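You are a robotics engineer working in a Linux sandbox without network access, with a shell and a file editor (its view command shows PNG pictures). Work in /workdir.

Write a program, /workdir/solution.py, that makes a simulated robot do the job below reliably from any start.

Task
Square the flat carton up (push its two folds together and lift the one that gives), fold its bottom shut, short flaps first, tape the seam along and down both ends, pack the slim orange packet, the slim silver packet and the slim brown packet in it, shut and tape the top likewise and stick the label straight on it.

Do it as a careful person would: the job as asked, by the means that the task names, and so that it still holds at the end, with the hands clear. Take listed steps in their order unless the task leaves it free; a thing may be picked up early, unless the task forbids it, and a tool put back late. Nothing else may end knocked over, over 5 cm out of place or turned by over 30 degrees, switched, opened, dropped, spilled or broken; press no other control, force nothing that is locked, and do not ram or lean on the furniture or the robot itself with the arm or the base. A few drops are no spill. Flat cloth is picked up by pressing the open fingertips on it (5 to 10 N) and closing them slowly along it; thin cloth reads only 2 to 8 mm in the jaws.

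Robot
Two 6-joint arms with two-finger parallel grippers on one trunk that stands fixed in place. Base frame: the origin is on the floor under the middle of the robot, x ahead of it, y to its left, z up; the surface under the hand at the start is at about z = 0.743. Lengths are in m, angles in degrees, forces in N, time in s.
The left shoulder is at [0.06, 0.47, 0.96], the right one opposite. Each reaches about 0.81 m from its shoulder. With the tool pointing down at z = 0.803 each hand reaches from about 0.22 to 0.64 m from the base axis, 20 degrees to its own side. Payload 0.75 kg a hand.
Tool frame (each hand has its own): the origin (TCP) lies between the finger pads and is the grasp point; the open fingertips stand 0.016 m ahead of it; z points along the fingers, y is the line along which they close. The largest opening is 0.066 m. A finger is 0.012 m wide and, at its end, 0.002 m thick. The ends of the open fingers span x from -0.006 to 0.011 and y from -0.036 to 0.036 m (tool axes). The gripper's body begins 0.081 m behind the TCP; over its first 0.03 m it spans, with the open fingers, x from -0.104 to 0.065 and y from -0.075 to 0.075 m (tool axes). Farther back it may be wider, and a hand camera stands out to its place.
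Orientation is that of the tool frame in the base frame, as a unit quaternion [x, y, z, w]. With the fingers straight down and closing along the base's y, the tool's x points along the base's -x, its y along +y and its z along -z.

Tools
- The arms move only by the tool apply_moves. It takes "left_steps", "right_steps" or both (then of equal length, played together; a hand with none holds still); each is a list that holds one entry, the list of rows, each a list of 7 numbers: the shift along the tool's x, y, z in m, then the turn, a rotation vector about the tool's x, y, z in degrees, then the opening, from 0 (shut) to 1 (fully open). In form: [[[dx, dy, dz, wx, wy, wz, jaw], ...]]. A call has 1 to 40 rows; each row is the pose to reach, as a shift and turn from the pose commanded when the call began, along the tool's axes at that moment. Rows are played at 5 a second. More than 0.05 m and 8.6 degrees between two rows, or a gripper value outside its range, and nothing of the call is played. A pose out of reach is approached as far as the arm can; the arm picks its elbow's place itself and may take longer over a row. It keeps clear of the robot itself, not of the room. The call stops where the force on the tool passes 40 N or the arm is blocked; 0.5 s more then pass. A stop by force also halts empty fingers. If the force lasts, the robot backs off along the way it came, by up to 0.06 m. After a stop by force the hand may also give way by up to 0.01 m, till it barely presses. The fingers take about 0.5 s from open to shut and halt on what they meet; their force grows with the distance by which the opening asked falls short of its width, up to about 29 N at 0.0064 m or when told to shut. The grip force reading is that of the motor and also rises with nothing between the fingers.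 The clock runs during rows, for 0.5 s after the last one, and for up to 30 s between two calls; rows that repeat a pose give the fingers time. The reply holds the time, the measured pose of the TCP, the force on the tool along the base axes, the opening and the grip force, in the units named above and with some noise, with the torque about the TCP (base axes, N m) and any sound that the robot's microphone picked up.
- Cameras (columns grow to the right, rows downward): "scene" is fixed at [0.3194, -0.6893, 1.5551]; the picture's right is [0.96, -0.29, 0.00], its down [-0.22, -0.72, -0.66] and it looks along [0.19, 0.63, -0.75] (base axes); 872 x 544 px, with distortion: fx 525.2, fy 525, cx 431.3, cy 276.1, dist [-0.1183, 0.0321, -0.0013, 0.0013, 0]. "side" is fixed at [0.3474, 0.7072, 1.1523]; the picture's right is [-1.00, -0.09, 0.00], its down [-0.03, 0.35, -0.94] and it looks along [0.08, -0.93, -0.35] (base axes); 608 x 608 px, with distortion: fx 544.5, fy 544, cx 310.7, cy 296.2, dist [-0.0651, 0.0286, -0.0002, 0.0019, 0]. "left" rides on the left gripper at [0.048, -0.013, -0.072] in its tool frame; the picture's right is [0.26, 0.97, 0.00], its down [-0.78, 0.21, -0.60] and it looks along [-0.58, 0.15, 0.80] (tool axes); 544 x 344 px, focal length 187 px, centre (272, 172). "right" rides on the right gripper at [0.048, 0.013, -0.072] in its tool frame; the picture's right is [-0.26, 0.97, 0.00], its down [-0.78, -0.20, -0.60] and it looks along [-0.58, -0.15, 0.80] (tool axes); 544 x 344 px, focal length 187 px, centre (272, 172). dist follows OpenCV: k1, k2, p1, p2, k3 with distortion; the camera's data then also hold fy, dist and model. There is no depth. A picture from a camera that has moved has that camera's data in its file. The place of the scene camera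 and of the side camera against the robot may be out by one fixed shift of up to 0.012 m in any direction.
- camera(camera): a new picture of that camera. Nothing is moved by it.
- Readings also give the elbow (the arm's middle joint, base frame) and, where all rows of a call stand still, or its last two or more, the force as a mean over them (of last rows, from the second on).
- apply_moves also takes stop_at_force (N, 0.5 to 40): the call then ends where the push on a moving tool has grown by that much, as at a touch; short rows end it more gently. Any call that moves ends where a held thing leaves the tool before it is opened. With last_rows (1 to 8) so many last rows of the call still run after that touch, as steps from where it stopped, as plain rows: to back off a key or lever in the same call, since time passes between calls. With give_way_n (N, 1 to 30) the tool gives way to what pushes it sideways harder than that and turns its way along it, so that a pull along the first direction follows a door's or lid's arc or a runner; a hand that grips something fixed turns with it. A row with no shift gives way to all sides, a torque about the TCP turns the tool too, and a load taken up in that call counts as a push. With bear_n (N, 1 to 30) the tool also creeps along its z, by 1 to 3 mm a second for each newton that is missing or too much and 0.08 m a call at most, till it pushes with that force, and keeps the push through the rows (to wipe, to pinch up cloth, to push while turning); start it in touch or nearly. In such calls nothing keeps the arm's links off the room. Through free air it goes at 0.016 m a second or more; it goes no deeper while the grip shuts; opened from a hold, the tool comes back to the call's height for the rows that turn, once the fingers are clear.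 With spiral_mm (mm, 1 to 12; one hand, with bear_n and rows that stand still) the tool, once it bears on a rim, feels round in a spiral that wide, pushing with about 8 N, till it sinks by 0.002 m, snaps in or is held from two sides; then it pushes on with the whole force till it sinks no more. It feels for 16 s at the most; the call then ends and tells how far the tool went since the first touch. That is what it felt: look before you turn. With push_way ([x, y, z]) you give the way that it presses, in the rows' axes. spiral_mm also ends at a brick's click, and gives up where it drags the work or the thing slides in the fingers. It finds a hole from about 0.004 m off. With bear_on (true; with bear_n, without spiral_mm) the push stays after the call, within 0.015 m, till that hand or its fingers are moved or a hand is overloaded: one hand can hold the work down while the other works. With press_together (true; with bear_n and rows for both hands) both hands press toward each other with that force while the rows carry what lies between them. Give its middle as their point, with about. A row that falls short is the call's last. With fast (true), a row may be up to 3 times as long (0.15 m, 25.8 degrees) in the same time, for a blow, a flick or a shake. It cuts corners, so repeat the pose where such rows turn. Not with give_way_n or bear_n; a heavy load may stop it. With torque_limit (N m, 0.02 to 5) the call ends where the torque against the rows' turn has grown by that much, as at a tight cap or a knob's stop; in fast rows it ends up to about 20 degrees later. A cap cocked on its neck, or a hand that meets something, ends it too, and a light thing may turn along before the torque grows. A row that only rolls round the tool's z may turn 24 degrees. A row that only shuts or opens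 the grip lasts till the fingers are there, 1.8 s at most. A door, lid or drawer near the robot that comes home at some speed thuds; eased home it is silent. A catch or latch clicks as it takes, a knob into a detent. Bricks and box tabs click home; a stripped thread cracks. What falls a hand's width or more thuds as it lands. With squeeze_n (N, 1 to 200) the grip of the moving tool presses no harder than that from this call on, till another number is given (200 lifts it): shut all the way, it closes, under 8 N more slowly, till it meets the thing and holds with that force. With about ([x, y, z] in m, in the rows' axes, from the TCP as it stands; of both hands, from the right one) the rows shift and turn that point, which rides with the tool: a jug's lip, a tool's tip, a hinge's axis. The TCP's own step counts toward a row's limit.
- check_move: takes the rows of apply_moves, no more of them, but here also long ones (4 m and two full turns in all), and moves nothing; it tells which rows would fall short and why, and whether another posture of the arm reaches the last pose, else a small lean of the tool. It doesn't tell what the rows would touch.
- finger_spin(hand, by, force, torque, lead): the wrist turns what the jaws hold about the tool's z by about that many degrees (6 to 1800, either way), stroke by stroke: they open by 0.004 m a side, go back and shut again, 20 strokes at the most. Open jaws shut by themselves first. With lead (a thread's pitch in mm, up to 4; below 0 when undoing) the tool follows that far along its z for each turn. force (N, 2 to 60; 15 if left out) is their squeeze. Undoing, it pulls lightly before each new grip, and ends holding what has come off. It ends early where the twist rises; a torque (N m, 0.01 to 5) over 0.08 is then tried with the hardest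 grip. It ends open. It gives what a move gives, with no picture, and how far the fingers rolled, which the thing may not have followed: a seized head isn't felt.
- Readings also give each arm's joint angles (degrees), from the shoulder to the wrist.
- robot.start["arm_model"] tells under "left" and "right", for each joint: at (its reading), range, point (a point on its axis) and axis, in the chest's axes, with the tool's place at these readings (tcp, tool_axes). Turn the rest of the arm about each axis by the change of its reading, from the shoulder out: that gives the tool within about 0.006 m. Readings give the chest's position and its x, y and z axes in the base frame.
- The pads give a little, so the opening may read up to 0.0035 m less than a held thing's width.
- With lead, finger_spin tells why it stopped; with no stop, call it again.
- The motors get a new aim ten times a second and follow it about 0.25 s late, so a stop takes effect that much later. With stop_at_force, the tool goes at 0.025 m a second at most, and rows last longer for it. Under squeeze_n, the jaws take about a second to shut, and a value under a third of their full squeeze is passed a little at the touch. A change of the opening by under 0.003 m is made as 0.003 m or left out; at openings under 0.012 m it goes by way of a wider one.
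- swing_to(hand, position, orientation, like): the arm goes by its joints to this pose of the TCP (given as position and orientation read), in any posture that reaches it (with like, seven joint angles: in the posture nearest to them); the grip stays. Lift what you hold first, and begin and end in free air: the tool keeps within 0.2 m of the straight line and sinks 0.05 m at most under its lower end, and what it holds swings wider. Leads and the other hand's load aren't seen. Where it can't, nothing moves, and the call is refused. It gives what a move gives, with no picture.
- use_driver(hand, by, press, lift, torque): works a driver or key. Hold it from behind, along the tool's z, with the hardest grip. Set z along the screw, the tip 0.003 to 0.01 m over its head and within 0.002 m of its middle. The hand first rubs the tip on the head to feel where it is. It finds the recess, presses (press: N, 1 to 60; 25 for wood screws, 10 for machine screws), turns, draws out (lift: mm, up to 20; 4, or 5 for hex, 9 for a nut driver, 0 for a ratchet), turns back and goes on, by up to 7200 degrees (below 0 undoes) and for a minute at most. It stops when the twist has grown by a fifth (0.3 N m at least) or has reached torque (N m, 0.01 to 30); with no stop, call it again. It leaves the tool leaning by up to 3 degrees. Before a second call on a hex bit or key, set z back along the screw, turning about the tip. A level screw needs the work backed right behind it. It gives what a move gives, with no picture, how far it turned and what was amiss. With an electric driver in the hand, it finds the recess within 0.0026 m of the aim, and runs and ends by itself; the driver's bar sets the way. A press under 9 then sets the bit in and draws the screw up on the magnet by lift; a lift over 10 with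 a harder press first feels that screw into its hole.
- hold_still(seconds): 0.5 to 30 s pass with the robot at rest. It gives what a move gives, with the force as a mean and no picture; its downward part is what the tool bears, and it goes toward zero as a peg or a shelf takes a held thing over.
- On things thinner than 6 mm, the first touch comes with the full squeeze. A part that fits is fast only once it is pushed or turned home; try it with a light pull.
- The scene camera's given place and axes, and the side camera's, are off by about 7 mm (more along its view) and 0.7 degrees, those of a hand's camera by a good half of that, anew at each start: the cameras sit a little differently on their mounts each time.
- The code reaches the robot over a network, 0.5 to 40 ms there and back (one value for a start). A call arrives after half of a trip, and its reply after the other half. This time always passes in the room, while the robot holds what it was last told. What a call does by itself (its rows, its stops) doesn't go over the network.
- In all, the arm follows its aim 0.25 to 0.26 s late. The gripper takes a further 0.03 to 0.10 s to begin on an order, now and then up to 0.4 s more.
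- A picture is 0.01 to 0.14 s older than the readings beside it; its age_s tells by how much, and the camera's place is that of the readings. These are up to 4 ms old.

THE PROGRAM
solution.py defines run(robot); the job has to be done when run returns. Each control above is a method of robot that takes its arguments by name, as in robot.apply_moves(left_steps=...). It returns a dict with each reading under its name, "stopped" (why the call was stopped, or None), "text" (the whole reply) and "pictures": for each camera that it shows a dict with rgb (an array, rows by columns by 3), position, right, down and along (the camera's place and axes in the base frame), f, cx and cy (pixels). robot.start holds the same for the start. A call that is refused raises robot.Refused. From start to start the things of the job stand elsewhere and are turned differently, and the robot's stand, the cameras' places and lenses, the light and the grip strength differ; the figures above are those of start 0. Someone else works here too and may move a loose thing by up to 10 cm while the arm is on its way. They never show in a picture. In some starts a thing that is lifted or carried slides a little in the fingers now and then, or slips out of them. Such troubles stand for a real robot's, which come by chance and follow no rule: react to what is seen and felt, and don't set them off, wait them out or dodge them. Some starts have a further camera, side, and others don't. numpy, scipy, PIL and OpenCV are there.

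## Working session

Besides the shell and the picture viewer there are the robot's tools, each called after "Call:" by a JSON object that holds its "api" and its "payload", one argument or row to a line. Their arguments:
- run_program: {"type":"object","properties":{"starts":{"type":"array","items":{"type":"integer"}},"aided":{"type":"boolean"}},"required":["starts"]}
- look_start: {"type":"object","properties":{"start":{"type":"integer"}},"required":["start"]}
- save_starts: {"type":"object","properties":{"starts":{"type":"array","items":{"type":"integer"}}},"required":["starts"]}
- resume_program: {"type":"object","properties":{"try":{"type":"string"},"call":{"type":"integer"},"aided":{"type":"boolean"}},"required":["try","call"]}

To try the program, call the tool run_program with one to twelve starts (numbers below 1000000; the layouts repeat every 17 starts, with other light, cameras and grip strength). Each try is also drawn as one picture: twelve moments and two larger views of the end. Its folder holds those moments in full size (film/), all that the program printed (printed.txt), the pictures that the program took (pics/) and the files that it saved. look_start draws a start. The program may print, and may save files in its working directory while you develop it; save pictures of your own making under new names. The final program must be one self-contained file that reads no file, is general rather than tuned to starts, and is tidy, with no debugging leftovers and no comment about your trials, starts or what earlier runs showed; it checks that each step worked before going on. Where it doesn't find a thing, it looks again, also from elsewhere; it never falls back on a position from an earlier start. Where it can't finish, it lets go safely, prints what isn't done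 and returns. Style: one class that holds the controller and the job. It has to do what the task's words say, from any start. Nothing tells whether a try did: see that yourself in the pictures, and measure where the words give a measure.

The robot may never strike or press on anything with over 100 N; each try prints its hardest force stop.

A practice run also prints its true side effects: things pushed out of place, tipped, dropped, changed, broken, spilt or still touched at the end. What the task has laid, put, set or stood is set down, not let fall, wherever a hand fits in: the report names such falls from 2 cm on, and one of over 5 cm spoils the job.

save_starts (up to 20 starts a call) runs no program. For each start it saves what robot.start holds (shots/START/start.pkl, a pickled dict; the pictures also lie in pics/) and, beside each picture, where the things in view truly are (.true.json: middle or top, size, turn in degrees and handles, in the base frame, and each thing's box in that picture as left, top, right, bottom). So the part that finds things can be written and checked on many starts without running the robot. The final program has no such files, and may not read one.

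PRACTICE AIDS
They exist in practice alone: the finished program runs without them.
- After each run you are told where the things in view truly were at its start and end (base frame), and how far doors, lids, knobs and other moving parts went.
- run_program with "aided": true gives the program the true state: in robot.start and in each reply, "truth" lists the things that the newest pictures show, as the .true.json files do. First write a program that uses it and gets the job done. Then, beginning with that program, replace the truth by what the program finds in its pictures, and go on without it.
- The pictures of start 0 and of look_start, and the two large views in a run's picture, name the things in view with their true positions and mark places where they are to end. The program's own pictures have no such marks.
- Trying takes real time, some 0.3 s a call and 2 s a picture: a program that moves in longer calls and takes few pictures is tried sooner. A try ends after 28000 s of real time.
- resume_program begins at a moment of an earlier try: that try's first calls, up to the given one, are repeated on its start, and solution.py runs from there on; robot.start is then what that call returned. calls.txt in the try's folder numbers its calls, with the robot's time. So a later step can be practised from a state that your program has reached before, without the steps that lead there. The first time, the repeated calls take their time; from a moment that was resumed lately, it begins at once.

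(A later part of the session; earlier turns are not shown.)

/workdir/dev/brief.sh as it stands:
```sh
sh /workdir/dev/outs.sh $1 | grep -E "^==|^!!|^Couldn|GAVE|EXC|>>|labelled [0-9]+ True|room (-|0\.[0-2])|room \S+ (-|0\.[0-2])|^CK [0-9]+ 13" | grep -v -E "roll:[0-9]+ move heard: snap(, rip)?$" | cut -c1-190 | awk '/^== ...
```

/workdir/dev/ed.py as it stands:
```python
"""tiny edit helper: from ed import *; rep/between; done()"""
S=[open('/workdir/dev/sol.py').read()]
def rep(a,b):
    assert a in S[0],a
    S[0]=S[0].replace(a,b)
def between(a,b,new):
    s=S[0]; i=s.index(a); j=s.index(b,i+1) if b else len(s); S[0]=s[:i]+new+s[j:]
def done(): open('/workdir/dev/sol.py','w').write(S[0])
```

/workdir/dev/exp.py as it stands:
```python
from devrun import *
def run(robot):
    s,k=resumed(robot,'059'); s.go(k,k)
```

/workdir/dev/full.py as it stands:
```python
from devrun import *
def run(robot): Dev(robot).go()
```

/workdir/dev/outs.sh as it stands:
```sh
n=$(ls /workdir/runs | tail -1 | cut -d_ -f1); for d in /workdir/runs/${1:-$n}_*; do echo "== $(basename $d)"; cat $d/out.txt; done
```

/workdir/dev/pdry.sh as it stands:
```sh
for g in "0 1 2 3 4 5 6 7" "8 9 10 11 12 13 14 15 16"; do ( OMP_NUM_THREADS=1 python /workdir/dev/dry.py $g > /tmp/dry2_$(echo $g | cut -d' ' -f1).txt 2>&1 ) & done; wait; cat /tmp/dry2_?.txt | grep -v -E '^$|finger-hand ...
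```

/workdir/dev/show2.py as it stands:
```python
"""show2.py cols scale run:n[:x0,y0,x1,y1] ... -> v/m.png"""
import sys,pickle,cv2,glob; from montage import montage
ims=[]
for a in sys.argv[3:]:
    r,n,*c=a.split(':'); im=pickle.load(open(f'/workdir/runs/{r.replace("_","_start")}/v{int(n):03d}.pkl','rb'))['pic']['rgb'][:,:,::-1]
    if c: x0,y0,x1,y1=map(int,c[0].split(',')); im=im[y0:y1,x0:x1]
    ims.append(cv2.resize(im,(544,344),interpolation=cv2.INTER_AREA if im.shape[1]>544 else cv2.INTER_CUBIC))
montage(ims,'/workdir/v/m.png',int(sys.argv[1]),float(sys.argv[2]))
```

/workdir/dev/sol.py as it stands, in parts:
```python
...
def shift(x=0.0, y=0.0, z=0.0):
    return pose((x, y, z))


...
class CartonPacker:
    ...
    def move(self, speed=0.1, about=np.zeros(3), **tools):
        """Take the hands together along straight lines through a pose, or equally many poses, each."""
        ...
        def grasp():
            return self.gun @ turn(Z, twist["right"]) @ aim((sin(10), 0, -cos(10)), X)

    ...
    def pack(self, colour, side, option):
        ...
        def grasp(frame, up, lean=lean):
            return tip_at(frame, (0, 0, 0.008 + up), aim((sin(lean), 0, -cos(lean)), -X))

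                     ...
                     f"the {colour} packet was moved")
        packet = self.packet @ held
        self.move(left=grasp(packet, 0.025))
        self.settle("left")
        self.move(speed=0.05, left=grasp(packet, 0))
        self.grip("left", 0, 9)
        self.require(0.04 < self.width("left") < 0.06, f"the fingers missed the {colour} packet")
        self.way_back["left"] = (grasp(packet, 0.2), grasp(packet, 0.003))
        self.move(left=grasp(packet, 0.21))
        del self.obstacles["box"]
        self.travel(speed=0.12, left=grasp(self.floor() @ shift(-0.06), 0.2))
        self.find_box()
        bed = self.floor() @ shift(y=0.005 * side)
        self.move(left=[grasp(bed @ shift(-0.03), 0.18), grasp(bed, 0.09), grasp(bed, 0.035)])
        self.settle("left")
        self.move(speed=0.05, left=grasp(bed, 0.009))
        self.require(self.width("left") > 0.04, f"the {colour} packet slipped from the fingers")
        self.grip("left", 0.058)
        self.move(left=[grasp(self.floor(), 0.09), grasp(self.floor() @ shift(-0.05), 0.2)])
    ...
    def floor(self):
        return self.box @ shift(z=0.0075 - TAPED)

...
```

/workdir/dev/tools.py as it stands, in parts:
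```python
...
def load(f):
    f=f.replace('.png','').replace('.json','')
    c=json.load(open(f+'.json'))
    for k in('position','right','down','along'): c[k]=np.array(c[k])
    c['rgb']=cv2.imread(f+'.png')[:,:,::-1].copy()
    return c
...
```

```bash
cd /workdir/dev; cat > /tmp/e.py <<'EOF'
from ed import *
rep("self.move(left=grasp(packet, 0.21))","self.move(left=grasp(packet, 0.24))")
rep("left=grasp(self.floor() @ shift(-0.06), 0.2))","left=grasp(self.floor() @ shift(-0.06), 0.225))")
done()
EOF
./py /tmp/e.py; sh pdry.sh | cut -c1-200; cp full.py exp.py
```

```text
0 | ok | 851 | pack orange 1 [(0.03, 0, 28), (0, 0, 20)] l@1189 obst room 0.0 1.0 |rake| stick_label [20, 20] l@1285 q6 room 0.3 1.0
1 | ok | 848 |rake
2 | ok | 848 | stick_label [25, 20] l@1290 q4 room 0.3 1.0
3 | ok | 860 |rake
4 | ok | 842; 5 | ok | 832; 6 | ok | 836 |rake
7 | ok | 856; 
open_carton r finger-gun 1318 - 4:2 6:0
open_up r finger-gun 810 - 4:2 6:2
open_carton l finger-packet 1318 - 7:1
open_up l finger-packet 810 - 7:1
square_carton l finger-packet 1324 - 7:1
8 | ok | 810; 9 | ok | 845 | pack brown 0 [(0.03, 170, 28), (0, 0, 20)] l@1191 obst room 0.2 1.0
10 | ok | 802; 11 | ok | 841 |rake
12 | ok | 844; 13 | ok | 840 | stick_label [20, 20] l@1297 obst room 0.4 1.0
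14 | the work is out of reach['achieve:1402', 'seal:1342', 'perform:436'] | 285 | open_up [5, 45] r@807 q2 room 0.8 0.4 | square_up [5, 10] r@840 far room 0.6 -99.0 | take_gun [-4, -4] r@1081 far room
15 | ok | 829; 16 | ok | 839 | stick_label [20, 20] l@1297 obst room 0.3 1.0
open_carton r finger-gun 1318 - 9:-8 13:-11
open_up r finger-gun 810 - 9:-6 13:-8
label_box l rail-plate 1376 - 16:4
```

```bash
cd /workdir/dev; cat > /tmp/e.py <<'EOF'
from ed import *
rep("self.move(left=grasp(packet, 0.24))","self.move(left=grasp(packet, 0.21))")
rep("left=grasp(self.floor() @ shift(-0.06), 0.225))","left=grasp(self.floor() @ shift(-0.065), 0.24))")
done()
EOF
./py /tmp/e.py; sh pdry.sh | cut -c1-200 | grep ok; cp sol.py sol_063.py
```

```text
0 | ok | 850 | pack orange 1 [(0.03, 0, 28), (0, 0, 20)] l@1189 obst room 0.0 1.0 |rake| stick_label [20, 20] l@1285 q6 room 0.3 1.0
1 | ok | 836; 2 | ok | 848 | stick_label [25, 20] l@1290 q4 room 0.3 1.0
3 | ok | 860 |rake
4 | ok | 842; 5 | ok | 832; 6 | ok | 835 |rake
7 | ok | 856; 
8 | ok | 809; 9 | ok | 845 | pack brown 0 [(0.03, 170, 28), (0, 0, 20)] l@1191 obst room 0.2 1.0
10 | ok | 802; 11 | ok | 840 |rake
12 | ok | 844; 13 | ok | 840 | stick_label [20, 20] l@1297 obst room 0.4 1.0
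15 | ok | 829; 16 | ok | 839 | stick_label [20, 20] l@1297 obst room 0.3 1.0
```

Call:
{"api": "run_program", "payload": {
  "starts": [0,15,1,3,4,10],
  "aided": true
}}

```text
start 0: the program ran to its end; ended at 965 s after 652 calls; force stops 0; side effects: none; picture: runs/064_start0/film.png
truly, at the start (base frame, m): flat carton middle [0.492, -0.134, 0.744], turned -95.0 degrees; slim orange packet middle [0.389, 0.081, 0.754], turned -105.0 degrees; flat carton inside top [0.447, -0.13, 0.831], turned -95.0 degrees; slim silver packet middle [0.479, 0.113, 0.754], turned -95.0 degrees; slim brown packet middle [0.564, 0.106, 0.754], turned -97.0 degrees; label middle [0.655, 0.112, 0.818], turned -95.0 degrees; flat carton left bottom flap middle [0.405, -0.091, 0.751], turned to 0.0 degrees (shut 90.0, open 0.0); flat carton front bottom flap middle [0.398, -0.125, 0.744], turned to 0.0 degrees (shut 90.0, open 0.0); flat carton back bottom flap middle [0.383, -0.295, 0.754], turned to 0.0 degrees (shut 90.0, open 0.0); flat carton left wall middle [0.495, -0.099, 0.751], turned to 2.0 degrees (shut 90.0, open 0.0); flat carton right bottom flap middle [0.383, -0.33, 0.747], turned to -0.0 degrees (shut 90.0, open 0.0); flat carton back wall middle [0.476, -0.303, 0.754], turned to 178.0 degrees (shut 90.0, open 0.0); flat carton left top flap middle [0.584, -0.107, 0.751], turned to 0.0 degrees (shut 90.0, open 0.0); flat carton right wall middle [0.473, -0.338, 0.747], turned to 2.0 degrees (shut 90.0, open 0.0); flat carton front top flap middle [0.585, -0.142, 0.744], turned to 0.0 degrees (shut 90.0, open 0.0); flat carton back top flap middle [0.57, -0.312, 0.754], turned to 0.0 degrees (shut 90.0, open 0.0)
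truly, at the end (base frame, m): flat carton middle [0.454, -0.011, 0.795], turned -25.0 degrees; slim orange packet middle [0.474, -0.055, 0.761], turned -26.0 degrees; flat carton inside top [0.417, -0.09, 0.75], turned -25.0 degrees; slim silver packet middle [0.396, -0.145, 0.761], turned -25.0 degrees; slim brown packet middle [0.42, -0.095, 0.761], turned -25.0 degrees; label middle [0.401, -0.123, 0.848], turned -115.0 degrees; flat carton back wall middle [0.377, -0.168, 0.795], turned to 89.3 degrees (shut 90.0, open 0.0); flat carton back top flap middle [0.396, -0.128, 0.846], turned to 90.2 degrees (shut 90.0, open 0.0); flat carton left top flap middle [0.344, -0.056, 0.842], turned to 89.9 degrees (shut 90.0, open 0.0); flat carton front top flap middle [0.435, -0.051, 0.846], turned to 90.0 degrees (shut 90.0, open 0.0); flat carton left wall middle [0.305, -0.037, 0.795], turned to 90.7 degrees (shut 90.0, open 0.0); flat carton right top flap middle [0.487, -0.123, 0.842], turned to 89.9 degrees (shut 90.0, open 0.0); flat carton back bottom flap middle [0.396, -0.128, 0.744], turned to 90.0 degrees (shut 90.0, open 0.0); flat carton left bottom flap middle [0.344, -0.056, 0.748], turned to 89.7 degrees (shut 90.0, open 0.0); flat carton right wall middle [0.526, -0.142, 0.795], turned to 90.7 degrees (shut 90.0, open 0.0); flat carton front bottom flap middle [0.435, -0.051, 0.744], turned to 90.0 degrees (shut 90.0, open 0.0)
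truly, parts that move: flat carton left bottom flap turns from 90 (shut) to 0 (open) degrees: 0 at the start, 0 to 151.7 on the way, 89.7 at the end; flat carton front bottom flap turns from 90 (shut) to 0 (open) degrees: 0 at the start, 0 to 90.3 on the way, 90 at the end; flat carton back bottom flap turns from 90 (shut) to 0 (open) degrees: 0 at the start, -0.4 to 90.4 on the way, 90 at the end; flat carton left wall turns from 90 (shut) to 0 (open) degrees: 2 at the start, 2 to 135 on the way, 90.7 at the end; flat carton right bottom flap turns from 90 (shut) to 0 (open) degrees: -0 at the start, -0 to 148.8 on the way, 89.9 at the end; flat carton back wall turns from 90 (shut) to 0 (open) degrees: 178 at the start, 45 to 178 on the way, 89.3 at the end; flat carton left top flap turns from 90 (shut) to 0 (open) degrees: 0 at the start, 0 to 148.2 on the way, 89.9 at the end; flat carton right wall turns from 90 (shut) to 0 (open) degrees: 2 at the start, 2 to 135 on the way, 90.7 at the end

start 15: the program ran to its end; ended at 602 s after 380 calls; force stops 0; side effects: none; picture: runs/064_start15/film.png
truly, at the start (base frame, m): flat carton middle [0.436, -0.034, 0.733], turned -89.0 degrees; slim orange packet middle [0.339, 0.336, 0.742], turned 85.0 degrees; flat carton inside top [0.392, -0.034, 0.819], turned -89.0 degrees; slim silver packet middle [0.407, 0.246, 0.742], turned -99.0 degrees; slim brown packet middle [0.504, 0.266, 0.742], turned -106.0 degrees; label middle [0.631, 0.202, 0.806], turned -108.0 degrees; flat carton left bottom flap middle [0.346, 0.0, 0.74], turned to 0.0 degrees (shut 90.0, open 0.0); flat carton front bottom flap middle [0.343, -0.035, 0.733], turned to 0.0 degrees (shut 90.0, open 0.0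); flat carton left wall middle [0.436, 0.001, 0.74], turned to 2.0 degrees (shut 90.0, open 0.0); flat carton back bottom flap middle [0.345, -0.205, 0.743], turned to 0.0 degrees (shut 90.0, open 0.0); flat carton right bottom flap middle [0.349, -0.24, 0.736], turned to -0.0 degrees (shut 90.0, open 0.0); flat carton left top flap middle [0.526, 0.002, 0.74], turned to 0.0 degrees (shut 90.0, open 0.0); flat carton back wall middle [0.438, -0.204, 0.743], turned to 178.0 degrees (shut 90.0, open 0.0); flat carton front top flap middle [0.53, -0.033, 0.733], turned to 0.0 degrees (shut 90.0, open 0.0); flat carton right wall middle [0.439, -0.239, 0.736], turned to 2.0 degrees (shut 90.0, open 0.0); flat carton back top flap middle [0.532, -0.203, 0.743], turned to 0.0 degrees (shut 90.0, open 0.0)
truly, at the end (base frame, m): flat carton middle [0.457, 0.001, 0.867], turned 153.0 degrees; slim orange packet middle [0.339, 0.336, 0.742], turned 85.0 degrees; flat carton inside top [0.418, -0.076, 0.912], turned 153.0 degrees; slim silver packet middle [0.407, 0.246, 0.742], turned -99.0 degrees; slim brown packet middle [0.504, 0.266, 0.742], turned -106.0 degrees; label middle [0.631, 0.202, 0.806], turned -108.0 degrees; flat carton back bottom flap middle [0.397, -0.115, 0.918], turned to 90.5 degrees (shut 90.0, open 0.0); flat carton back wall middle [0.377, -0.153, 0.867], turned to 90.3 degrees (shut 90.0, open 0.0); flat carton left bottom flap middle [0.487, -0.112, 0.91], turned to 95.1 degrees (shut 90.0, open 0.0); flat carton right bottom flap middle [0.347, -0.04, 0.911], turned to 94.4 degrees (shut 90.0, open 0.0); flat carton front bottom flap middle [0.437, -0.037, 0.918], turned to 90.5 degrees (shut 90.0, open 0.0); flat carton left wall middle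 [0.526, -0.132, 0.867], turned to 89.7 degrees (shut 90.0, open 0.0); red tape gun middle [0.304, -0.294, 0.758], turned 63.0 degrees; flat carton back top flap middle [0.378, -0.152, 0.774], turned to 1.2 degrees (shut 90.0, open 0.0); flat carton right wall middle [0.309, -0.021, 0.867], turned to 89.7 degrees (shut 90.0, open 0.0); flat carton left top flap middle [0.526, -0.132, 0.778], turned to 0.0 degrees (shut 90.0, open 0.0)
truly, parts that move: flat carton left bottom flap turns from 90 (shut) to 0 (open) degrees: 0 at the start, 0 to 156.3 on the way, 95.1 at the end; flat carton front bottom flap turns from 90 (shut) to 0 (open) degrees: 0 at the start, 0 to 90.6 on the way, 90.5 at the end; flat carton left wall turns from 90 (shut) to 0 (open) degrees: 2 at the start, 2 to 135 on the way, 89.7 at the end; flat carton back bottom flap turns from 90 (shut) to 0 (open) degrees: 0 at the start, -1.2 to 90.6 on the way, 90.5 at the end; flat carton right bottom flap turns from 90 (shut) to 0 (open) degrees: -0 at the start, -0 to 149.9 on the way, 94.4 at the end; flat carton left top flap turns from 90 (shut) to 0 (open) degrees: 0 at the start, 0 to 0 on the way, 0 at the end; flat carton back wall turns from 90 (shut) to 0 (open) degrees: 178 at the start, 45 to 178 on the way, 90.3 at the end; flat carton front top flap turns from 90 (shut) to 0 (open) degrees: 0 at the start, -0.3 to 5.9 on the way, -0.1 at the end

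start 1: the program ran to its end; ended at 978 s after 650 calls; force stops 0; side effects: parcel packet was dropped, not set down; slim brown packet was let fall 23 cm into its place; picture: runs/064_start1/film.png
truly, at the start (base frame, m): flat carton middle [0.483, -0.062, 0.735], turned -71.0 degrees; slim orange packet middle [0.343, 0.146, 0.744], turned -77.0 degrees; flat carton inside top [0.441, -0.076, 0.821], turned -71.0 degrees; slim silver packet middle [0.423, 0.22, 0.744], turned -80.0 degrees; slim brown packet middle [0.505, 0.226, 0.744], turned -79.0 degrees; label middle [0.613, 0.261, 0.808], turned -101.0 degrees; flat carton left bottom flap middle [0.386, -0.058, 0.741], turned to 0.0 degrees (shut 90.0, open 0.0); flat carton front bottom flap middle [0.394, -0.092, 0.735], turned to 0.0 degrees (shut 90.0, open 0.0); flat carton left wall middle [0.471, -0.028, 0.741], turned to 2.0 degrees (shut 90.0, open 0.0); flat carton left top flap middle [0.557, 0.001, 0.741], turned to 0.0 degrees (shut 90.0, open 0.0); flat carton back bottom flap middle [0.449, -0.253, 0.744], turned to 0.0 degrees (shut 90.0, open 0.0); label feeder middle [0.639, 0.257, 0.77], turned -101.0 degrees; flat carton front top flap middle [0.572, -0.031, 0.735], turned to 0.0 degrees (shut 90.0, open 0.0); flat carton back wall middle [0.538, -0.222, 0.744], turned to 178.0 degrees (shut 90.0, open 0.0); flat carton right bottom flap middle [0.464, -0.285, 0.738], turned to -0.0 degrees (shut 90.0, open 0.0); flat carton right wall middle [0.549, -0.256, 0.738], turned to 2.0 degrees (shut 90.0, open 0.0)
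truly, at the end (base frame, m): flat carton middle [0.458, -0.01, 0.785], turned -27.0 degrees; slim orange packet middle [0.453, -0.041, 0.751], turned -27.0 degrees; flat carton inside top [0.419, -0.088, 0.741], turned -27.0 degrees; slim silver packet middle [0.395, -0.141, 0.751], turned -27.0 degrees; slim brown packet middle [0.479, 0.243, 0.744], turned -89.0 degrees; label middle [0.402, -0.126, 0.838], turned -117.0 degrees; flat carton back wall middle [0.381, -0.166, 0.785], turned to 90.6 degrees (shut 90.0, open 0.0); flat carton back top flap middle [0.401, -0.127, 0.836], turned to 90.2 degrees (shut 90.0, open 0.0); flat carton left top flap middle [0.35, -0.052, 0.832], turned to 90.2 degrees (shut 90.0, open 0.0); flat carton front top flap middle [0.439, -0.049, 0.836], turned to 90.2 degrees (shut 90.0, open 0.0); flat carton left wall middle [0.311, -0.033, 0.785], turned to 89.4 degrees (shut 90.0, open 0.0); flat carton right top flap middle [0.49, -0.124, 0.832], turned to 89.9 degrees (shut 90.0, open 0.0); flat carton back bottom flap middle [0.401, -0.127, 0.735], turned to 90.0 degrees (shut 90.0, open 0.0); flat carton right wall middle [0.528, -0.143, 0.785], turned to 89.4 degrees (shut 90.0, open 0.0); flat carton left bottom flap middle [0.35, -0.052, 0.738], turned to 89.7 degrees (shut 90.0, open 0.0); flat carton front bottom flap middle [0.439, -0.049, 0.735], turned to 90.0 degrees (shut 90.0, open 0.0)
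truly, parts that move: flat carton left bottom flap turns from 90 (shut) to 0 (open) degrees: 0 at the start, 0 to 154.5 on the way, 89.7 at the end; flat carton front bottom flap turns from 90 (shut) to 0 (open) degrees: 0 at the start, 0 to 90.5 on the way, 90 at the end; flat carton left wall turns from 90 (shut) to 0 (open) degrees: 2 at the start, 2 to 135 on the way, 89.4 at the end; flat carton left top flap turns from 90 (shut) to 0 (open) degrees: 0 at the start, 0 to 148.8 on the way, 90.2 at the end; flat carton back bottom flap turns from 90 (shut) to 0 (open) degrees: 0 at the start, -1.1 to 90.4 on the way, 90 at the end; flat carton front top flap turns from 90 (shut) to 0 (open) degrees: 0 at the start, -0.5 to 90.3 on the way, 90.2 at the end; flat carton back wall turns from 90 (shut) to 0 (open) degrees: 178 at the start, 45 to 178 on the way, 90.6 at the end; flat carton right bottom flap turns from 90 (shut) to 0 (open) degrees: -0 at the start, -0.1 to 149.2 on the way, 89.9 at the end

start 3: the program ran to its end; ended at 602 s after 377 calls; force stops 0; side effects: parcel gun on the floor; picture: runs/064_start3/film.png
truly, at the start (base frame, m): flat carton middle [0.499, -0.101, 0.746], turned -105.0 degrees; slim orange packet middle [0.356, 0.145, 0.756], turned -88.0 degrees; flat carton inside top [0.456, -0.089, 0.833], turned -105.0 degrees; slim silver packet middle [0.44, 0.206, 0.756], turned -87.0 degrees; slim brown packet middle [0.55, 0.158, 0.756], turned -91.0 degrees; label middle [0.641, 0.147, 0.82], turned -94.0 degrees; flat carton front bottom flap middle [0.408, -0.076, 0.746], turned to 0.0 degrees (shut 90.0, open 0.0); flat carton left bottom flap middle [0.421, -0.043, 0.753], turned to 0.0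 degrees (shut 90.0, open 0.0); flat carton back bottom flap middle [0.364, -0.24, 0.756], turned to 0.0 degrees (shut 90.0, open 0.0); flat carton left wall middle [0.508, -0.067, 0.753], turned to 2.0 degrees (shut 90.0, open 0.0); flat carton right bottom flap middle [0.358, -0.275, 0.749], turned to -0.0 degrees (shut 90.0, open 0.0); flat carton back wall middle [0.454, -0.264, 0.756], turned to 178.0 degrees (shut 90.0, open 0.0); finger loop middle [0.172, 0.724, 0.771], turned 3.0 degrees; flat carton right wall middle [0.445, -0.299, 0.749], turned to 2.0 degrees (shut 90.0, open 0.0); flat carton left top flap middle [0.595, -0.09, 0.753], turned to 0.0 degrees (shut 90.0, open 0.0); flat carton front top flap middle [0.589, -0.125, 0.746], turned to 0.0 degrees (shut 90.0, open 0.0)
truly, at the end (base frame, m): flat carton middle [0.47, 0.003, 0.881], turned 149.0 degrees; slim orange packet middle [0.356, 0.145, 0.756], turned -88.0 degrees; flat carton inside top [0.425, -0.071, 0.926], turned 149.0 degrees; slim silver packet middle [0.44, 0.206, 0.756], turned -87.0 degrees; slim brown packet middle [0.55, 0.158, 0.756], turned -91.0 degrees; label middle [0.641, 0.147, 0.82], turned -94.0 degrees; flat carton back bottom flap middle [0.403, -0.109, 0.931], turned to 90.5 degrees (shut 90.0, open 0.0); flat carton back wall middle [0.381, -0.146, 0.881], turned to 89.9 degrees (shut 90.0, open 0.0); flat carton left bottom flap middle [0.493, -0.112, 0.925], turned to 94.0 degrees (shut 90.0, open 0.0); flat carton right bottom flap middle [0.358, -0.03, 0.926], turned to 93.0 degrees (shut 90.0, open 0.0); flat carton front bottom flap middle [0.448, -0.034, 0.932], turned to 90.4 degrees (shut 90.0, open 0.0); flat carton left wall middle [0.53, -0.135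, 0.881], turned to 90.1 degrees (shut 90.0, open 0.0); flat carton back top flap middle [0.381, -0.145, 0.787], turned to 1.5 degrees (shut 90.0, open 0.0); flat carton left top flap middle [0.53, -0.135, 0.791], turned to 0.0 degrees (shut 90.0, open 0.0); flat carton right top flap middle [0.322, -0.008, 0.791], turned to -0.0 degrees (shut 90.0, open 0.0); flat carton front top flap middle [0.47, 0.002, 0.787], turned to 1.8 degrees (shut 90.0, open 0.0)
truly, parts that move: flat carton front bottom flap turns from 90 (shut) to 0 (open) degrees: 0 at the start, 0 to 90.5 on the way, 90.4 at the end; flat carton left bottom flap turns from 90 (shut) to 0 (open) degrees: 0 at the start, 0 to 155.1 on the way, 94 at the end; flat carton back bottom flap turns from 90 (shut) to 0 (open) degrees: 0 at the start, 0 to 90.5 on the way, 90.5 at the end; flat carton left wall turns from 90 (shut) to 0 (open) degrees: 2 at the start, 2 to 135 on the way, 90.1 at the end; flat carton right bottom flap turns from 90 (shut) to 0 (open) degrees: -0 at the start, -0 to 149.2 on the way, 93 at the end; flat carton back wall turns from 90 (shut) to 0 (open) degrees: 178 at the start, 45 to 178 on the way, 89.9 at the end; flat carton right wall turns from 90 (shut) to 0 (open) degrees: 2 at the start, 2 to 135 on the way, 90.1 at the end; flat carton left top flap turns from 90 (shut) to 0 (open) degrees: 0 at the start, 0 to 0 on the way, 0 at the end

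start 4: the program ran to its end; ended at 813 s after 563 calls; force stops 0; side effects: none; picture: runs/064_start4/film.png
truly, at the start (base frame, m): flat carton middle [0.454, -0.016, 0.747], turned -66.0 degrees; slim orange packet middle [0.348, 0.196, 0.757], turned -87.0 degrees; flat carton inside top [0.413, -0.035, 0.834], turned -66.0 degrees; slim silver packet middle [0.43, 0.217, 0.757], turned -98.0 degrees; slim brown packet middle [0.553, 0.296, 0.757], turned 82.0 degrees; label middle [0.658, 0.256, 0.82], turned -78.0 degrees; flat carton left bottom flap middle [0.357, -0.021, 0.754], turned to 0.0 degrees (shut 90.0, open 0.0); flat carton front bottom flap middle [0.368, -0.055, 0.747], turned to 0.0 degrees (shut 90.0, open 0.0); flat carton left wall middle [0.439, 0.016, 0.754], turned to 2.0 degrees (shut 90.0, open 0.0); flat carton left top flap middle [0.521, 0.052, 0.754], turned to 0.0 degrees (shut 90.0, open 0.0); flat carton front top flap middle [0.539, 0.022, 0.747], turned to 0.0 degrees (shut 90.0, open 0.0); flat carton back bottom flap middle [0.438, -0.21, 0.757], turned to 0.0 degrees (shut 90.0, open 0.0); flat carton back wall middle [0.523, -0.171, 0.757], turned to 178.0 degrees (shut 90.0, open 0.0); flat carton right bottom flap middle [0.456, -0.24, 0.75], turned to -0.0 degrees (shut 90.0, open 0.0); flat carton right wall middle [0.538, -0.204, 0.75], turned to 2.0 degrees (shut 90.0, open 0.0); flat carton back top flap middle [0.609, -0.133, 0.757], turned to 0.0 degrees (shut 90.0, open 0.0)
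truly, at the end (base frame, m): flat carton middle [0.479, -0.03, 0.798], turned -36.0 degrees; slim orange packet middle [0.47, -0.061, 0.766], turned -36.0 degrees; flat carton inside top [0.427, -0.1, 0.754], turned -36.0 degrees; slim silver packet middle [0.394, -0.148, 0.769], turned 143.0 degrees; slim brown packet middle [0.446, -0.116, 0.766], turned 143.0 degrees; label middle [0.658, 0.256, 0.82], turned -78.0 degrees; flat carton right top flap middle [0.527, -0.173, 0.889], turned to 1.2 degrees (shut 90.0, open 0.0); flat carton left top flap middle [0.332, -0.029, 0.888], turned to 1.2 degrees (shut 90.0, open 0.0); flat carton back top flap middle [0.38, -0.172, 0.893], turned to 0.0 degrees (shut 90.0, open 0.0); flat carton front top flap middle [0.477, -0.031, 0.892], turned to 2.6 degrees (shut 90.0, open 0.0); flat carton right wall middle [0.528, -0.174, 0.8], turned to 87.9 degrees (shut 90.0, open 0.0); flat carton left wall middle [0.331, -0.029, 0.798], turned to 87.9 degrees (shut 90.0, open 0.0); flat carton back wall middle [0.38, -0.173, 0.799], turned to 92.1 degrees (shut 90.0, open 0.0); flat carton right bottom flap middle [0.492, -0.15, 0.752], turned to 89.9 degrees (shut 90.0, open 0.0); flat carton left bottom flap middle [0.367, -0.054, 0.752], turned to 89.9 degrees (shut 90.0, open 0.0); flat carton back bottom flap middle [0.406, -0.139, 0.749], turned to 90.2 degrees (shut 90.0, open 0.0)
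truly, parts that move: flat carton left bottom flap turns from 90 (shut) to 0 (open) degrees: 0 at the start, 0 to 153 on the way, 89.9 at the end; flat carton front bottom flap turns from 90 (shut) to 0 (open) degrees: 0 at the start, 0 to 90.4 on the way, 90.2 at the end; flat carton left wall turns from 90 (shut) to 0 (open) degrees: 2 at the start, 2 to 135 on the way, 87.9 at the end; flat carton left top flap turns from 90 (shut) to 0 (open) degrees: 0 at the start, 0 to 2.2 on the way, 1.2 at the end; flat carton front top flap turns from 90 (shut) to 0 (open) degrees: 0 at the start, -0.5 to 9.5 on the way, 2.6 at the end; flat carton back bottom flap turns from 90 (shut) to 0 (open) degrees: 0 at the start, -0.4 to 90.5 on the way, 90.2 at the end; flat carton back wall turns from 90 (shut) to 0 (open) degrees: 178 at the start, 45 to 178 on the way, 92.1 at the end; flat carton right bottom flap turns from 90 (shut) to 0 (open) degrees: -0 at the start, -0 to 148.6 on the way, 89.9 at the end

start 10: the program ran to its end; ended at 907 s after 637 calls; force stops 0; side effects: none; picture: runs/064_start10/film.png
truly, at the start (base frame, m): flat carton middle [0.413, 0.0, 0.746], turned -82.0 degrees; slim orange packet middle [0.299, 0.311, 0.756], turned 91.0 degrees; flat carton inside top [0.369, -0.006, 0.833], turned -82.0 degrees; slim silver packet middle [0.405, 0.243, 0.756], turned -92.0 degrees; slim brown packet middle [0.491, 0.248, 0.756], turned -85.0 degrees; label middle [0.588, 0.278, 0.82], turned -69.0 degrees; flat carton left bottom flap middle [0.319, 0.022, 0.753], turned to 0.0 degrees (shut 90.0, open 0.0); flat carton front bottom flap middle [0.32, -0.013, 0.746], turned to 0.0 degrees (shut 90.0, open 0.0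); flat carton left wall middle [0.408, 0.035, 0.753], turned to 2.0 degrees (shut 90.0, open 0.0); flat carton back bottom flap middle [0.344, -0.181, 0.756], turned to 0.0 degrees (shut 90.0, open 0.0); flat carton back wall middle [0.437, -0.168, 0.756], turned to 178.0 degrees (shut 90.0, open 0.0); flat carton left top flap middle [0.497, 0.047, 0.753], turned to 0.0 degrees (shut 90.0, open 0.0); flat carton front top flap middle [0.506, 0.013, 0.746], turned to 0.0 degrees (shut 90.0, open 0.0); flat carton right bottom flap middle [0.352, -0.215, 0.749], turned to -0.0 degrees (shut 90.0, open 0.0); flat carton right wall middle [0.441, -0.203, 0.749], turned to 2.0 degrees (shut 90.0, open 0.0); flat carton back top flap middle [0.529, -0.155, 0.756], turned to 0.0 degrees (shut 90.0, open 0.0)
truly, at the end (base frame, m): flat carton middle [0.456, -0.018, 0.797], turned -26.0 degrees; slim orange packet middle [0.45, -0.047, 0.763], turned 154.0 degrees; flat carton inside top [0.417, -0.095, 0.752], turned -26.0 degrees; slim silver packet middle [0.387, -0.145, 0.763], turned -26.0 degrees; slim brown packet middle [0.449, -0.109, 0.763], turned 153.0 degrees; label middle [0.402, -0.131, 0.849], turned -117.0 degrees; flat carton back top flap middle [0.4, -0.135, 0.847], turned to 90.2 degrees (shut 90.0, open 0.0); flat carton back wall middle [0.38, -0.174, 0.797], turned to 90.8 degrees (shut 90.0, open 0.0); flat carton left top flap middle [0.348, -0.06, 0.844], turned to 89.9 degrees (shut 90.0, open 0.0); flat carton front top flap middle [0.437, -0.056, 0.848], turned to 90.2 degrees (shut 90.0, open 0.0); flat carton left wall middle [0.309, -0.042, 0.797], turned to 89.2 degrees (shut 90.0, open 0.0); red tape gun middle [0.508, -0.418, 0.774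], turned -9.0 degrees; flat carton right top flap middle [0.488, -0.131, 0.844], turned to 89.9 degrees (shut 90.0, open 0.0); flat carton back bottom flap middle [0.4, -0.135, 0.746], turned to 90.0 degrees (shut 90.0, open 0.0); flat carton right wall middle [0.527, -0.15, 0.797], turned to 89.2 degrees (shut 90.0, open 0.0); flat carton left bottom flap middle [0.348, -0.06, 0.75], turned to 89.7 degrees (shut 90.0, open 0.0)
truly, parts that move: flat carton left bottom flap turns from 90 (shut) to 0 (open) degrees: 0 at the start, 0 to 163.3 on the way, 89.7 at the end; flat carton front bottom flap turns from 90 (shut) to 0 (open) degrees: 0 at the start, 0 to 90.4 on the way, 90 at the end; flat carton left wall turns from 90 (shut) to 0 (open) degrees: 2 at the start, 2 to 135 on the way, 89.2 at the end; flat carton back bottom flap turns from 90 (shut) to 0 (open) degrees: 0 at the start, -0.9 to 90.3 on the way, 90 at the end; flat carton back wall turns from 90 (shut) to 0 (open) degrees: 178 at the start, 45 to 178 on the way, 90.8 at the end; flat carton left top flap turns from 90 (shut) to 0 (open) degrees: 0 at the start, 0 to 142.7 on the way, 89.9 at the end; flat carton front top flap turns from 90 (shut) to 0 (open) degrees: 0 at the start, -0.8 to 90.2 on the way, 90.2 at the end; flat carton right bottom flap turns from 90 (shut) to 0 (open) degrees: -0 at the start, -0 to 142.8 on the way, 89.7 at the end
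```

```bash
cd /workdir/dev; sh brief.sh 064 14 | cut -c1-190
```

```text
== 064_start0
  > pack brown 0 [(0.03, 190, 24), (0, 0, 20)] l@1191 obst room -1.0 1.0
  > stick_label [20, 20] l@1285 q6 room 0.0 1.0
  labelled 652 True score 0.56 true -1,-37,53 0
CK 652 13:label_box t 964.7 c 0.454,-0.011,0.795 y-25 t90 w91 b90,90,90,90 t90,90,90,90
== 064_start1
!! 442 ['pack_packet:1364', 'pack:1195', 'move:487', 'solve:413'] c 0.456,-0.002,0.785 y-25 t90 w89 b90,90,90,90 t-0,0,0,0
Couldn't pack the brown packet: the left hand can't get there
!! 447 ['recover:575', 'set_down:558', 'travel:493', 'solve:413'] c 0.456,-0.002,0.785 y-25 t90 w89 b90,90,90,90 t-0,0,0,0
Couldn't draw back: the left hand can't get there
!! 452 ['recover:575', 'set_down:558', 'travel:493', 'solve:413'] c 0.456,-0.002,0.785 y-25 t90 w89 b90,90,90,90 t-0,0,0,0
Couldn't draw back: the left hand can't get there
!! 457 ['recover:575', 'set_down:558', 'travel:493', 'solve:413'] c 0.456,-0.002,0.785 y-25 t90 w89 b90,90,90,90 t-0,0,0,0
Couldn't draw back: the left hand can't get there
   >> 459 stand_by:553 travel heard: thud
  labelled 650 True score 0.63 true 3,-42,52 0
CK 650 13:label_box t 977.4 c 0.458,-0.010,0.785 y-27 t90 w89 b90,90,90,90 t90,90,90,90
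== 064_start10
  labelled 637 True score 0.94 true 1,-39,52 -1
CK 637 13:label_box t 906.6 c 0.456,-0.018,0.797 y-26 t90 w89 b90,90,90,90 t90,90,90,90
== 064_start15
   >> 235 set_down:559 travel stopped in row 11 (right hand): the held thing left the tool; the commanded pose is now the measured one
!! 235 ['seal:1344', 'set_down:559', 'travel:507'] c 0.461,-0.004,0.867 y154 t90 w90 b95,95,91,90 t0,-0,1,3
Couldn't shut and tape the bottom: stopped in row 11 (right hand): the held thing left the tool; the commanded pose is now the measured one
  > take_gun [-4, -12] r@1083 obst room 1.0 -0.4
!! 270 ['seal:1342'] c 0.462,-0.003,0.867 y154 t90 w90 b95,94,90,90 t0,-0,2,7
Couldn't shut and tape the bottom: the work is out of reach
!! 305 ['seal:1341', 'find_gun:1059'] c 0.461,-0.003,0.867 y154 t90 w90 b95,94,90,90 t0,-0,0,9
Couldn't shut and tape the bottom: the tape gun isn't in sight
!! 340 ['seal:1341', 'find_gun:1059'] c 0.461,-0.003,0.867 y154 t90 w90 b95,94,90,90 t0,-0,0,9
Couldn't shut and tape the bottom: the tape gun isn't in sight
!! 375 ['seal:1341', 'find_gun:1059'] c 0.460,-0.001,0.867 y153 t90 w90 b95,94,90,90 t0,-0,-0,2
Couldn't shut and tape the bottom: the tape gun isn't in sight
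== 064_start3
   >> 232 set_down:559 travel heard: thud, thud
   >> 232 set_down:559 travel stopped in row 8 (right hand): the held thing left the tool; the commanded pose is now the measured one
!! 232 ['seal:1344', 'set_down:559', 'travel:507'] c 0.470,-0.017,0.881 y149 t90 w90 b94,93,90,90 t0,-0,1,3
Couldn't shut and tape the bottom: stopped in row 8 (right hand): the held thing left the tool; the commanded pose is now the measured one
!! 267 ['seal:1341', 'find_gun:1059'] c 0.471,-0.016,0.881 y149 t90 w90 b94,93,90,90 t0,-0,1,5
Couldn't shut and tape the bottom: the tape gun isn't in sight
!! 302 ['seal:1341', 'find_gun:1059'] c 0.471,-0.011,0.881 y148 t90 w90 b94,93,90,90 t0,-0,1,6
Couldn't shut and tape the bottom: the tape gun isn't in sight
!! 337 ['seal:1341', 'find_gun:1059'] c 0.472,-0.005,0.881 y149 t90 w90 b94,93,90,90 t0,-0,1,2
Couldn't shut and tape the bottom: the tape gun isn't in sight
!! 372 ['seal:1341', 'find_gun:1059'] c 0.470,-0.002,0.881 y148 t90 w90 b94,93,90,90 t0,-0,2,7
Couldn't shut and tape the bottom: the tape gun isn't in sight
== 064_start4
!! 184 ['seal:1341', 'find_gun:1059'] c 0.474,-0.014,0.882 y153 t90 w90 b93,92,90,90 t0,-0,-0,9
Couldn't shut and tape the bottom: the tape gun isn't in sight
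  > take_gun [-4, -4] r@1081 far room 1.0 -99.0
!! 219 ['seal:1342'] c 0.478,-0.003,0.882 y154 t90 w89 b93,92,90,90 t0,-0,6,8
Couldn't shut and tape the bottom: the work is out of reach
!! 542 ['seal:1336', 'fold_short_flaps:1010'] c 0.452,-0.021,0.798 y-24 t90 w88 b90,90,90,90 t2,2,3,0
Couldn't shut and tape the top: the short flaps catch on the long ones
   >> 545 stand_by:553 travel stopped in row 4 (left hand): the arm was blocked (hand on something outside); the commanded pose is now the measured one
!! 545 ['recover:572', 'stand_by:553', 'travel:507'] c 0.474,-0.039,0.827 y-39 t98 w88 b90,90,90,90 t1,1,3,0
Couldn't draw back: stopped in row 4 (left hand): the arm was blocked (hand on something outside); the commanded pose is now the measured one
!! 546 ['recover:570', 'grip:528', 'call:359'] c 0.474,-0.039,0.827 y-39 t98 w88 b90,90,90,90 t1,1,3,0
Couldn't draw back: 1.0015151515151515 is not a number from 0 to 1
```

```bash
cd /workdir/dev; tail -8 ../runs/064_start4/out.txt | cut -c1-200; ./L 064_3 226 233 170; ./L 064_15 229 236 170;  ./L 064_0 226 240 170 | grep -v roller; grep -E 'gun|hold' ../runs/064_start{3,15,4}/out.txt | cut -c9-140 | grep -v -E 'Couldn|!!'
```

```text
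Couldn't shut and tape the top: 1.0015151515151515 is not a number from 0 to 1
!! 561 ['recover:570', 'grip:528', 'call:359'] c 0.474,-0.039,0.827 y-39 t98 w88 b90,90,90,90 t1,1,3,0
Couldn't draw back: 1.0015151515151515 is not a number from 0 to 1
!! 562 ['recover:570', 'grip:528', 'call:359'] c 0.474,-0.039,0.827 y-39 t98 w88 b90,90,90,90 t1,1,3,0
Couldn't draw back: 1.0015151515151515 is not a number from 0 to 1
!! 563 ['recover:570', 'grip:528', 'call:359'] c 0.474,-0.039,0.827 y-39 t98 w88 b90,90,90,90 t1,1,3,0
Couldn't draw back: 1.0015151515151515 is not a number from 0 to 1
GAVE UP 12
226 roll:1103 move | r e 12,-4,-2 F -1,7,-4 w24 | c 0.470,-0.016,0.881 y149 t90 w90 b94,93,90,90 t0,-0,1,3 heard: snap
    roller (-0.118, -0.025, 42, 7, 0) -140,-4,-48
227 roll:1103 move | r e 10,-3,-3 F -2,6,-4 w24 | c 0.470,-0.016,0.881 y149 t90 w90 b94,93,90,90 t0,-0,1,3
    roller (-0.118, -0.025, 52, 7, 0) -144,-2,-42
228 roll:1103 move | r e -1,-1,0 F 0,-6,-6 w24 | c 0.470,-0.016,0.881 y149 t90 w90 b94,93,90,90 t0,-0,1,3
    roller (-0.23, -0.02, 50, 0, 0) -264,-5,-35
229 tape_seam:1127 travel | r e -0,0,3 F -0,3,-2 w24 | c 0.470,-0.016,0.881 y149 t90 w90 b94,93,90,90 t0,-0,1,3
230 set_down:558 travel | r e -15,14,2 F -2,-1,-6 w22 | c 0.470,-0.016,0.881 y149 t90 w90 b94,93,90,90 t0,-0,1,3
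231 set_down:558 travel | r e -0,-2,-2 F -3,0,-6 w22 | c 0.470,-0.016,0.881 y149 t90 w90 b94,93,90,90 t0,-0,1,3
232 set_down:559 travel | r e -53,83,229 F -2,0,0 w0 | c 0.470,-0.017,0.881 y149 t90 w90 b94,93,90,90 t0,-0,1,3 heard: thud, thud stopped in row 8 (right hand): the held 
233 recover:570 grip | r e 0,-0,1 F 0,1,-2 w15 | c 0.470,-0.017,0.881 y149 t90 w90 b94,93,90,90 t0,-0,1,3
229 roll:1103 move | r e 5,-1,-5 F -4,6,-5 w23 | c 0.461,-0.004,0.867 y154 t90 w90 b95,95,91,90 t0,-0,2,7
    roller (-0.118, -0.025, 32, 7, 0) -137,6,-51
230 roll:1103 move | r e 7,-2,-4 F -3,6,-5 w23 | c 0.461,-0.004,0.867 y154 t90 w90 b95,95,91,90 t0,-0,2,7 heard: snap
    roller (-0.118, -0.025, 42, 7, 0) -137,6,-46
231 roll:1103 move | r e 4,-2,-5 F -3,5,-4 w23 | c 0.461,-0.004,0.867 y154 t90 w90 b95,95,91,90 t0,-0,2,7
    roller (-0.118, -0.025, 52, 7, 0) -143,5,-43
232 roll:1103 move | r e -1,-0,-1 F 1,-5,-5 w23 | c 0.461,-0.004,0.867 y154 t90 w90 b95,95,91,90 t0,-0,2,7
    roller (-0.23, -0.02, 50, 0, 0) -258,7,-34
233 tape_seam:1127 travel | r e 0,-0,-0 F -1,3,-3 w23 | c 0.461,-0.004,0.867 y154 t90 w90 b95,95,91,90 t0,-0,2,7
234 set_down:558 travel | r e -1,-2,-2 F -3,-1,-7 w22 | c 0.461,-0.004,0.867 y154 t90 w90 b95,95,91,90 t0,-0,2,7
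235 set_down:559 travel | r e 15,47,180 F 0,0,0 w0 | c 0.461,-0.004,0.867 y154 t90 w90 b95,95,91,90 t0,-0,1,3 stopped in row 11 (right hand): the held thing left the tool
236 recover:570 grip | r e 1,0,2 F 1,1,-1 w15 | c 0.461,-0.004,0.867 y154 t90 w90 b95,95,91,90 t0,-0,1,3
226 roll:1103 move | r e 4,-1,-4 F -4,6,-5 w23 | c 0.458,-0.018,0.879 y152 t90 w91 b92,91,90,90 t0,-0,-0,6
227 roll:1103 move | r e -2,0,-0 F 1,-4,-5 w23 | c 0.458,-0.018,0.879 y152 t90 w91 b92,91,90,90 t0,-0,-0,6
228 tape_seam:1127 travel | r e 1,0,-0 F -1,3,-3 w23 | c 0.458,-0.018,0.879 y152 t90 w91 b92,91,90,90 t0,-0,-0,6
229 set_down:558 travel | r e -0,-2,-0 F -4,-0,-7 w22 | c 0.458,-0.018,0.879 y152 t90 w91 b92,91,90,90 t0,-0,-0,6
230 set_down:559 travel | r e 1,2,2 F 0,0,5 w22 | c 0.458,-0.018,0.879 y152 t90 w91 b92,91,90,90 t0,-0,-0,6
231 set_down:560 press | r e 1,2,2 F 1,2,8 w22 | c 0.458,-0.018,0.879 y152 t90 w91 b92,91,90,90 t0,-0,-0,6
232 set_down:561 grip | r e -4,1,-2 F -0,-0,0 w52 | c 0.458,-0.018,0.879 y152 t90 w91 b92,91,90,90 t0,-0,-0,6
233 set_down:563 move | r e -1,-1,2 F 0,0,-2 w52 | c 0.458,-0.018,0.879 y152 t90 w91 b92,91,90,90 t0,-0,-0,6
234 seal:1345 press | l e 1,-1,1 F -2,1,7 w0 | c 0.458,-0.018,0.879 y152 t90 w91 b92,91,90,90 t0,-0,-0,6
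235 rise:544 travel | l e 1,1,-1 F -1,-0,-1 w0 | r e -2,-2,1 F 0,-0,-1 w52 | c 0.458,-0.017,0.879 y153 t90 w91 b92,91,90,90 t0,-0,0,6
236 stand_by:553 travel | l e -1,-2,1 F 3,-2,1 w66 | r e -1,-1,3 F 1,0,1 w66 | c 0.458,-0.017,0.879 y153 t90 w91 b92,91,90,90 t0,-0,0,2
064_start3/out.txt:  gun 183 moved 93 err 7,0 1.5 score 0.32 107
064_start3/out.txt:  > take_gun [-4, 12] room 1.0 1.0
064_start3/out.txt:  gun 187 moved 1 err 7,-0 0.9 score 0.22 79
064_start3/out.txt:  hold 193 -6,0,-4 sag 49 roller err 6,1,-10 rot 3.2,1.7,1.5 n 45
064_start3/out.txt:  hold 198 -4,-0,-5 sag 47 roller err 0,-2,-1 rot 0.4,-0.1,-0.9 n 132
064_start3/out.txt:  hold 207 -6,-1,-4 sag 46 roller err 0,-3,4 rot -0.0,-1.3,-1.5 n 123
064_start3/out.txt:  hold 219 -7,-1,-3 sag 43 roller err 2,-0,13 rot 1.1,-2.4,-0.7 n 108
064_start15/out.txt:  gun 184 moved 46 err 3,-2 0.7 score 0.50 148
064_start15/out.txt:  > take_gun [-4, -4] room 1.0 1.0
064_start15/out.txt:  gun 188 moved 0 err 3,-2 -0.2 score 0.16 75
064_start15/out.txt:  hold 197 -4,-0,-3 sag 46 roller err 1,-3,0 rot 0.8,-0.5,0.1 n 54
064_start15/out.txt:  hold 202 -8,-1,-1 sag 49 roller err 1,-1,-4 rot -0.7,0.4,-0.9 n 125
064_start15/out.txt:  hold 211 -8,-0,0 sag 49 roller err 1,-3,-1 rot -1.9,-0.4,-1.6 n 114
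064_start15/out.txt:  hold 223 -7,1,-3 sag 48 roller err 1,1,8 rot -0.3,-1.1,-0.4 n 114
064_start15/out.txt:  gun 270 moved 198 err -81,33 -178.3 score 0.05 36
064_start15/out.txt:  > take_gun [-4, -12] r@1083 obst room 1.0 -0.4
064_start4/out.txt:  gun 219 moved 235 err 171,-30 128.7 score 0.03 63
064_start4/out.txt:  > take_gun [-4, -4] r@1081 far room 1.0 -99.0
064_start4/out.txt:  gun 254 moved 177 err -3,1 -1.0 score 0.10 89
064_start4/out.txt:  > take_gun [-4, -12] room 1.0 0.9
064_start4/out.txt:  gun 257 moved 1 err -2,1 -0.9 score 0.06 78
064_start4/out.txt:  hold 263 -8,1,-3 sag 51 roller err 4,5,-10 rot 0.2,2.2,0.9 n 50
064_start4/out.txt:  hold 268 -5,2,-5 sag 50 roller err 2,3,-1 rot 0.4,0.1,0.5 n 82
064_start4/out.txt:  hold 277 -5,2,-5 sag 49 roller err -1,-0,0 rot 1.8,-0.5,-0.2 n 59
064_start4/out.txt:  hold 289 -8,1,-3 sag 48 roller err 3,2,-1 rot -0.2,-1.3,0.0 n 40
```

```bash
cd /workdir/dev; grep -E '^(2[1-4][0-9]) .*look scene$' ../runs/064_start3/log.txt ../runs/064_start15/log.txt; ls ../runs/064_start3/film | head -20; sed -n 228,234p ../runs/064_start3/calls.txt | cut -c1-200
```

```text
../runs/064_start3/log.txt:219 measure_hold:1069 look scene
../runs/064_start3/log.txt:242 find_box:870 look scene
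../runs/064_start3/log.txt:246 find_box:870 look scene
../runs/064_start15/log.txt:211 measure_hold:1069 look scene
../runs/064_start15/log.txt:223 measure_hold:1069 look scene
../runs/064_start15/log.txt:245 find_box:870 look scene
../runs/064_start15/log.txt:249 find_box:870 look scene
00_0s.png
01_54s.png
02_113s.png
03_144s.png
04_214s.png
05_278s.png
06_349s.png
07_434s.png
08_461s.png
09_505s.png
10_555s.png
11_602s.png
228 377.4 s apply_moves
229 378.9 s apply_moves
230 387.4 s apply_moves
231 388.4 s apply_moves
232 391.0 s apply_moves
233 391.9 s apply_moves
234 393.2 s apply_moves
```

```bash
cd /workdir/dev; ./L 064_15 235 243 400 | sed -E 's/\| c .* t[-0-9,]+( |$)/ /' | cut -c1-200; cat > /tmp/t.py <<'EOF'
from off import *
for r in('064_start15','064_start3'):
    last=None
    for f in sorted(glob.glob(f'/workdir/runs/{r}/v[12]*.pkl')):
        n=int(f[-7:-4]); t=pickle.load(open(f,'rb'))['T'].get('red tape gun')
        if t and (n<190 or n>224) and t['centre']!=last: print(r,n,t['centre'],t['yaw'],t['tilt']); last=t['centre']
EOF
./py /tmp/t.py; ./py show2.py 2 0.75 064_15:184:200,120,872,544 064_15:245:200,120,872,544 064_3:183:200,120,872,544 064_3:242:200,120,872,544
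```

```text
235 set_down:559 travel | r e 15,47,180 F 0,0,0 w0  stopped in row 11 (right hand): the held thing left the tool; the commanded pose is now the measured one
236 recover:570 grip | r e 1,0,2 F 1,1,-1 w15  
237 rise:544 travel | l e 2,1,13 F -0,-0,-2 w0 | r e 1,-1,7 F -0,-0,-2 w15  
238 stand_by:553 travel | l e -1,1,8 F 2,-1,2 w66 | r e 1,-0,7 F 0,0,-1 w66  
239 recover:573 anchor  
240 recover:573 anchor  
241 rise:544 travel | l e -1,3,5 F 1,-0,0 w66 | r e -0,2,8 F 0,0,-0 w66  
242 stand_by:553 travel | l e 2,0,-2 F 1,0,2 w66 | r e -0,1,0 F 2,0,1 w66  
064_start15 100 [0.454, -0.439, 0.76] 25.0 0
064_start15 243 [0.304, -0.294, 0.758] 63.0 176
064_start3 100 [0.568, -0.507, 0.774] -4.0 0
064_start3 240 [0.47, -0.357, 1.061] 27.0 50
```

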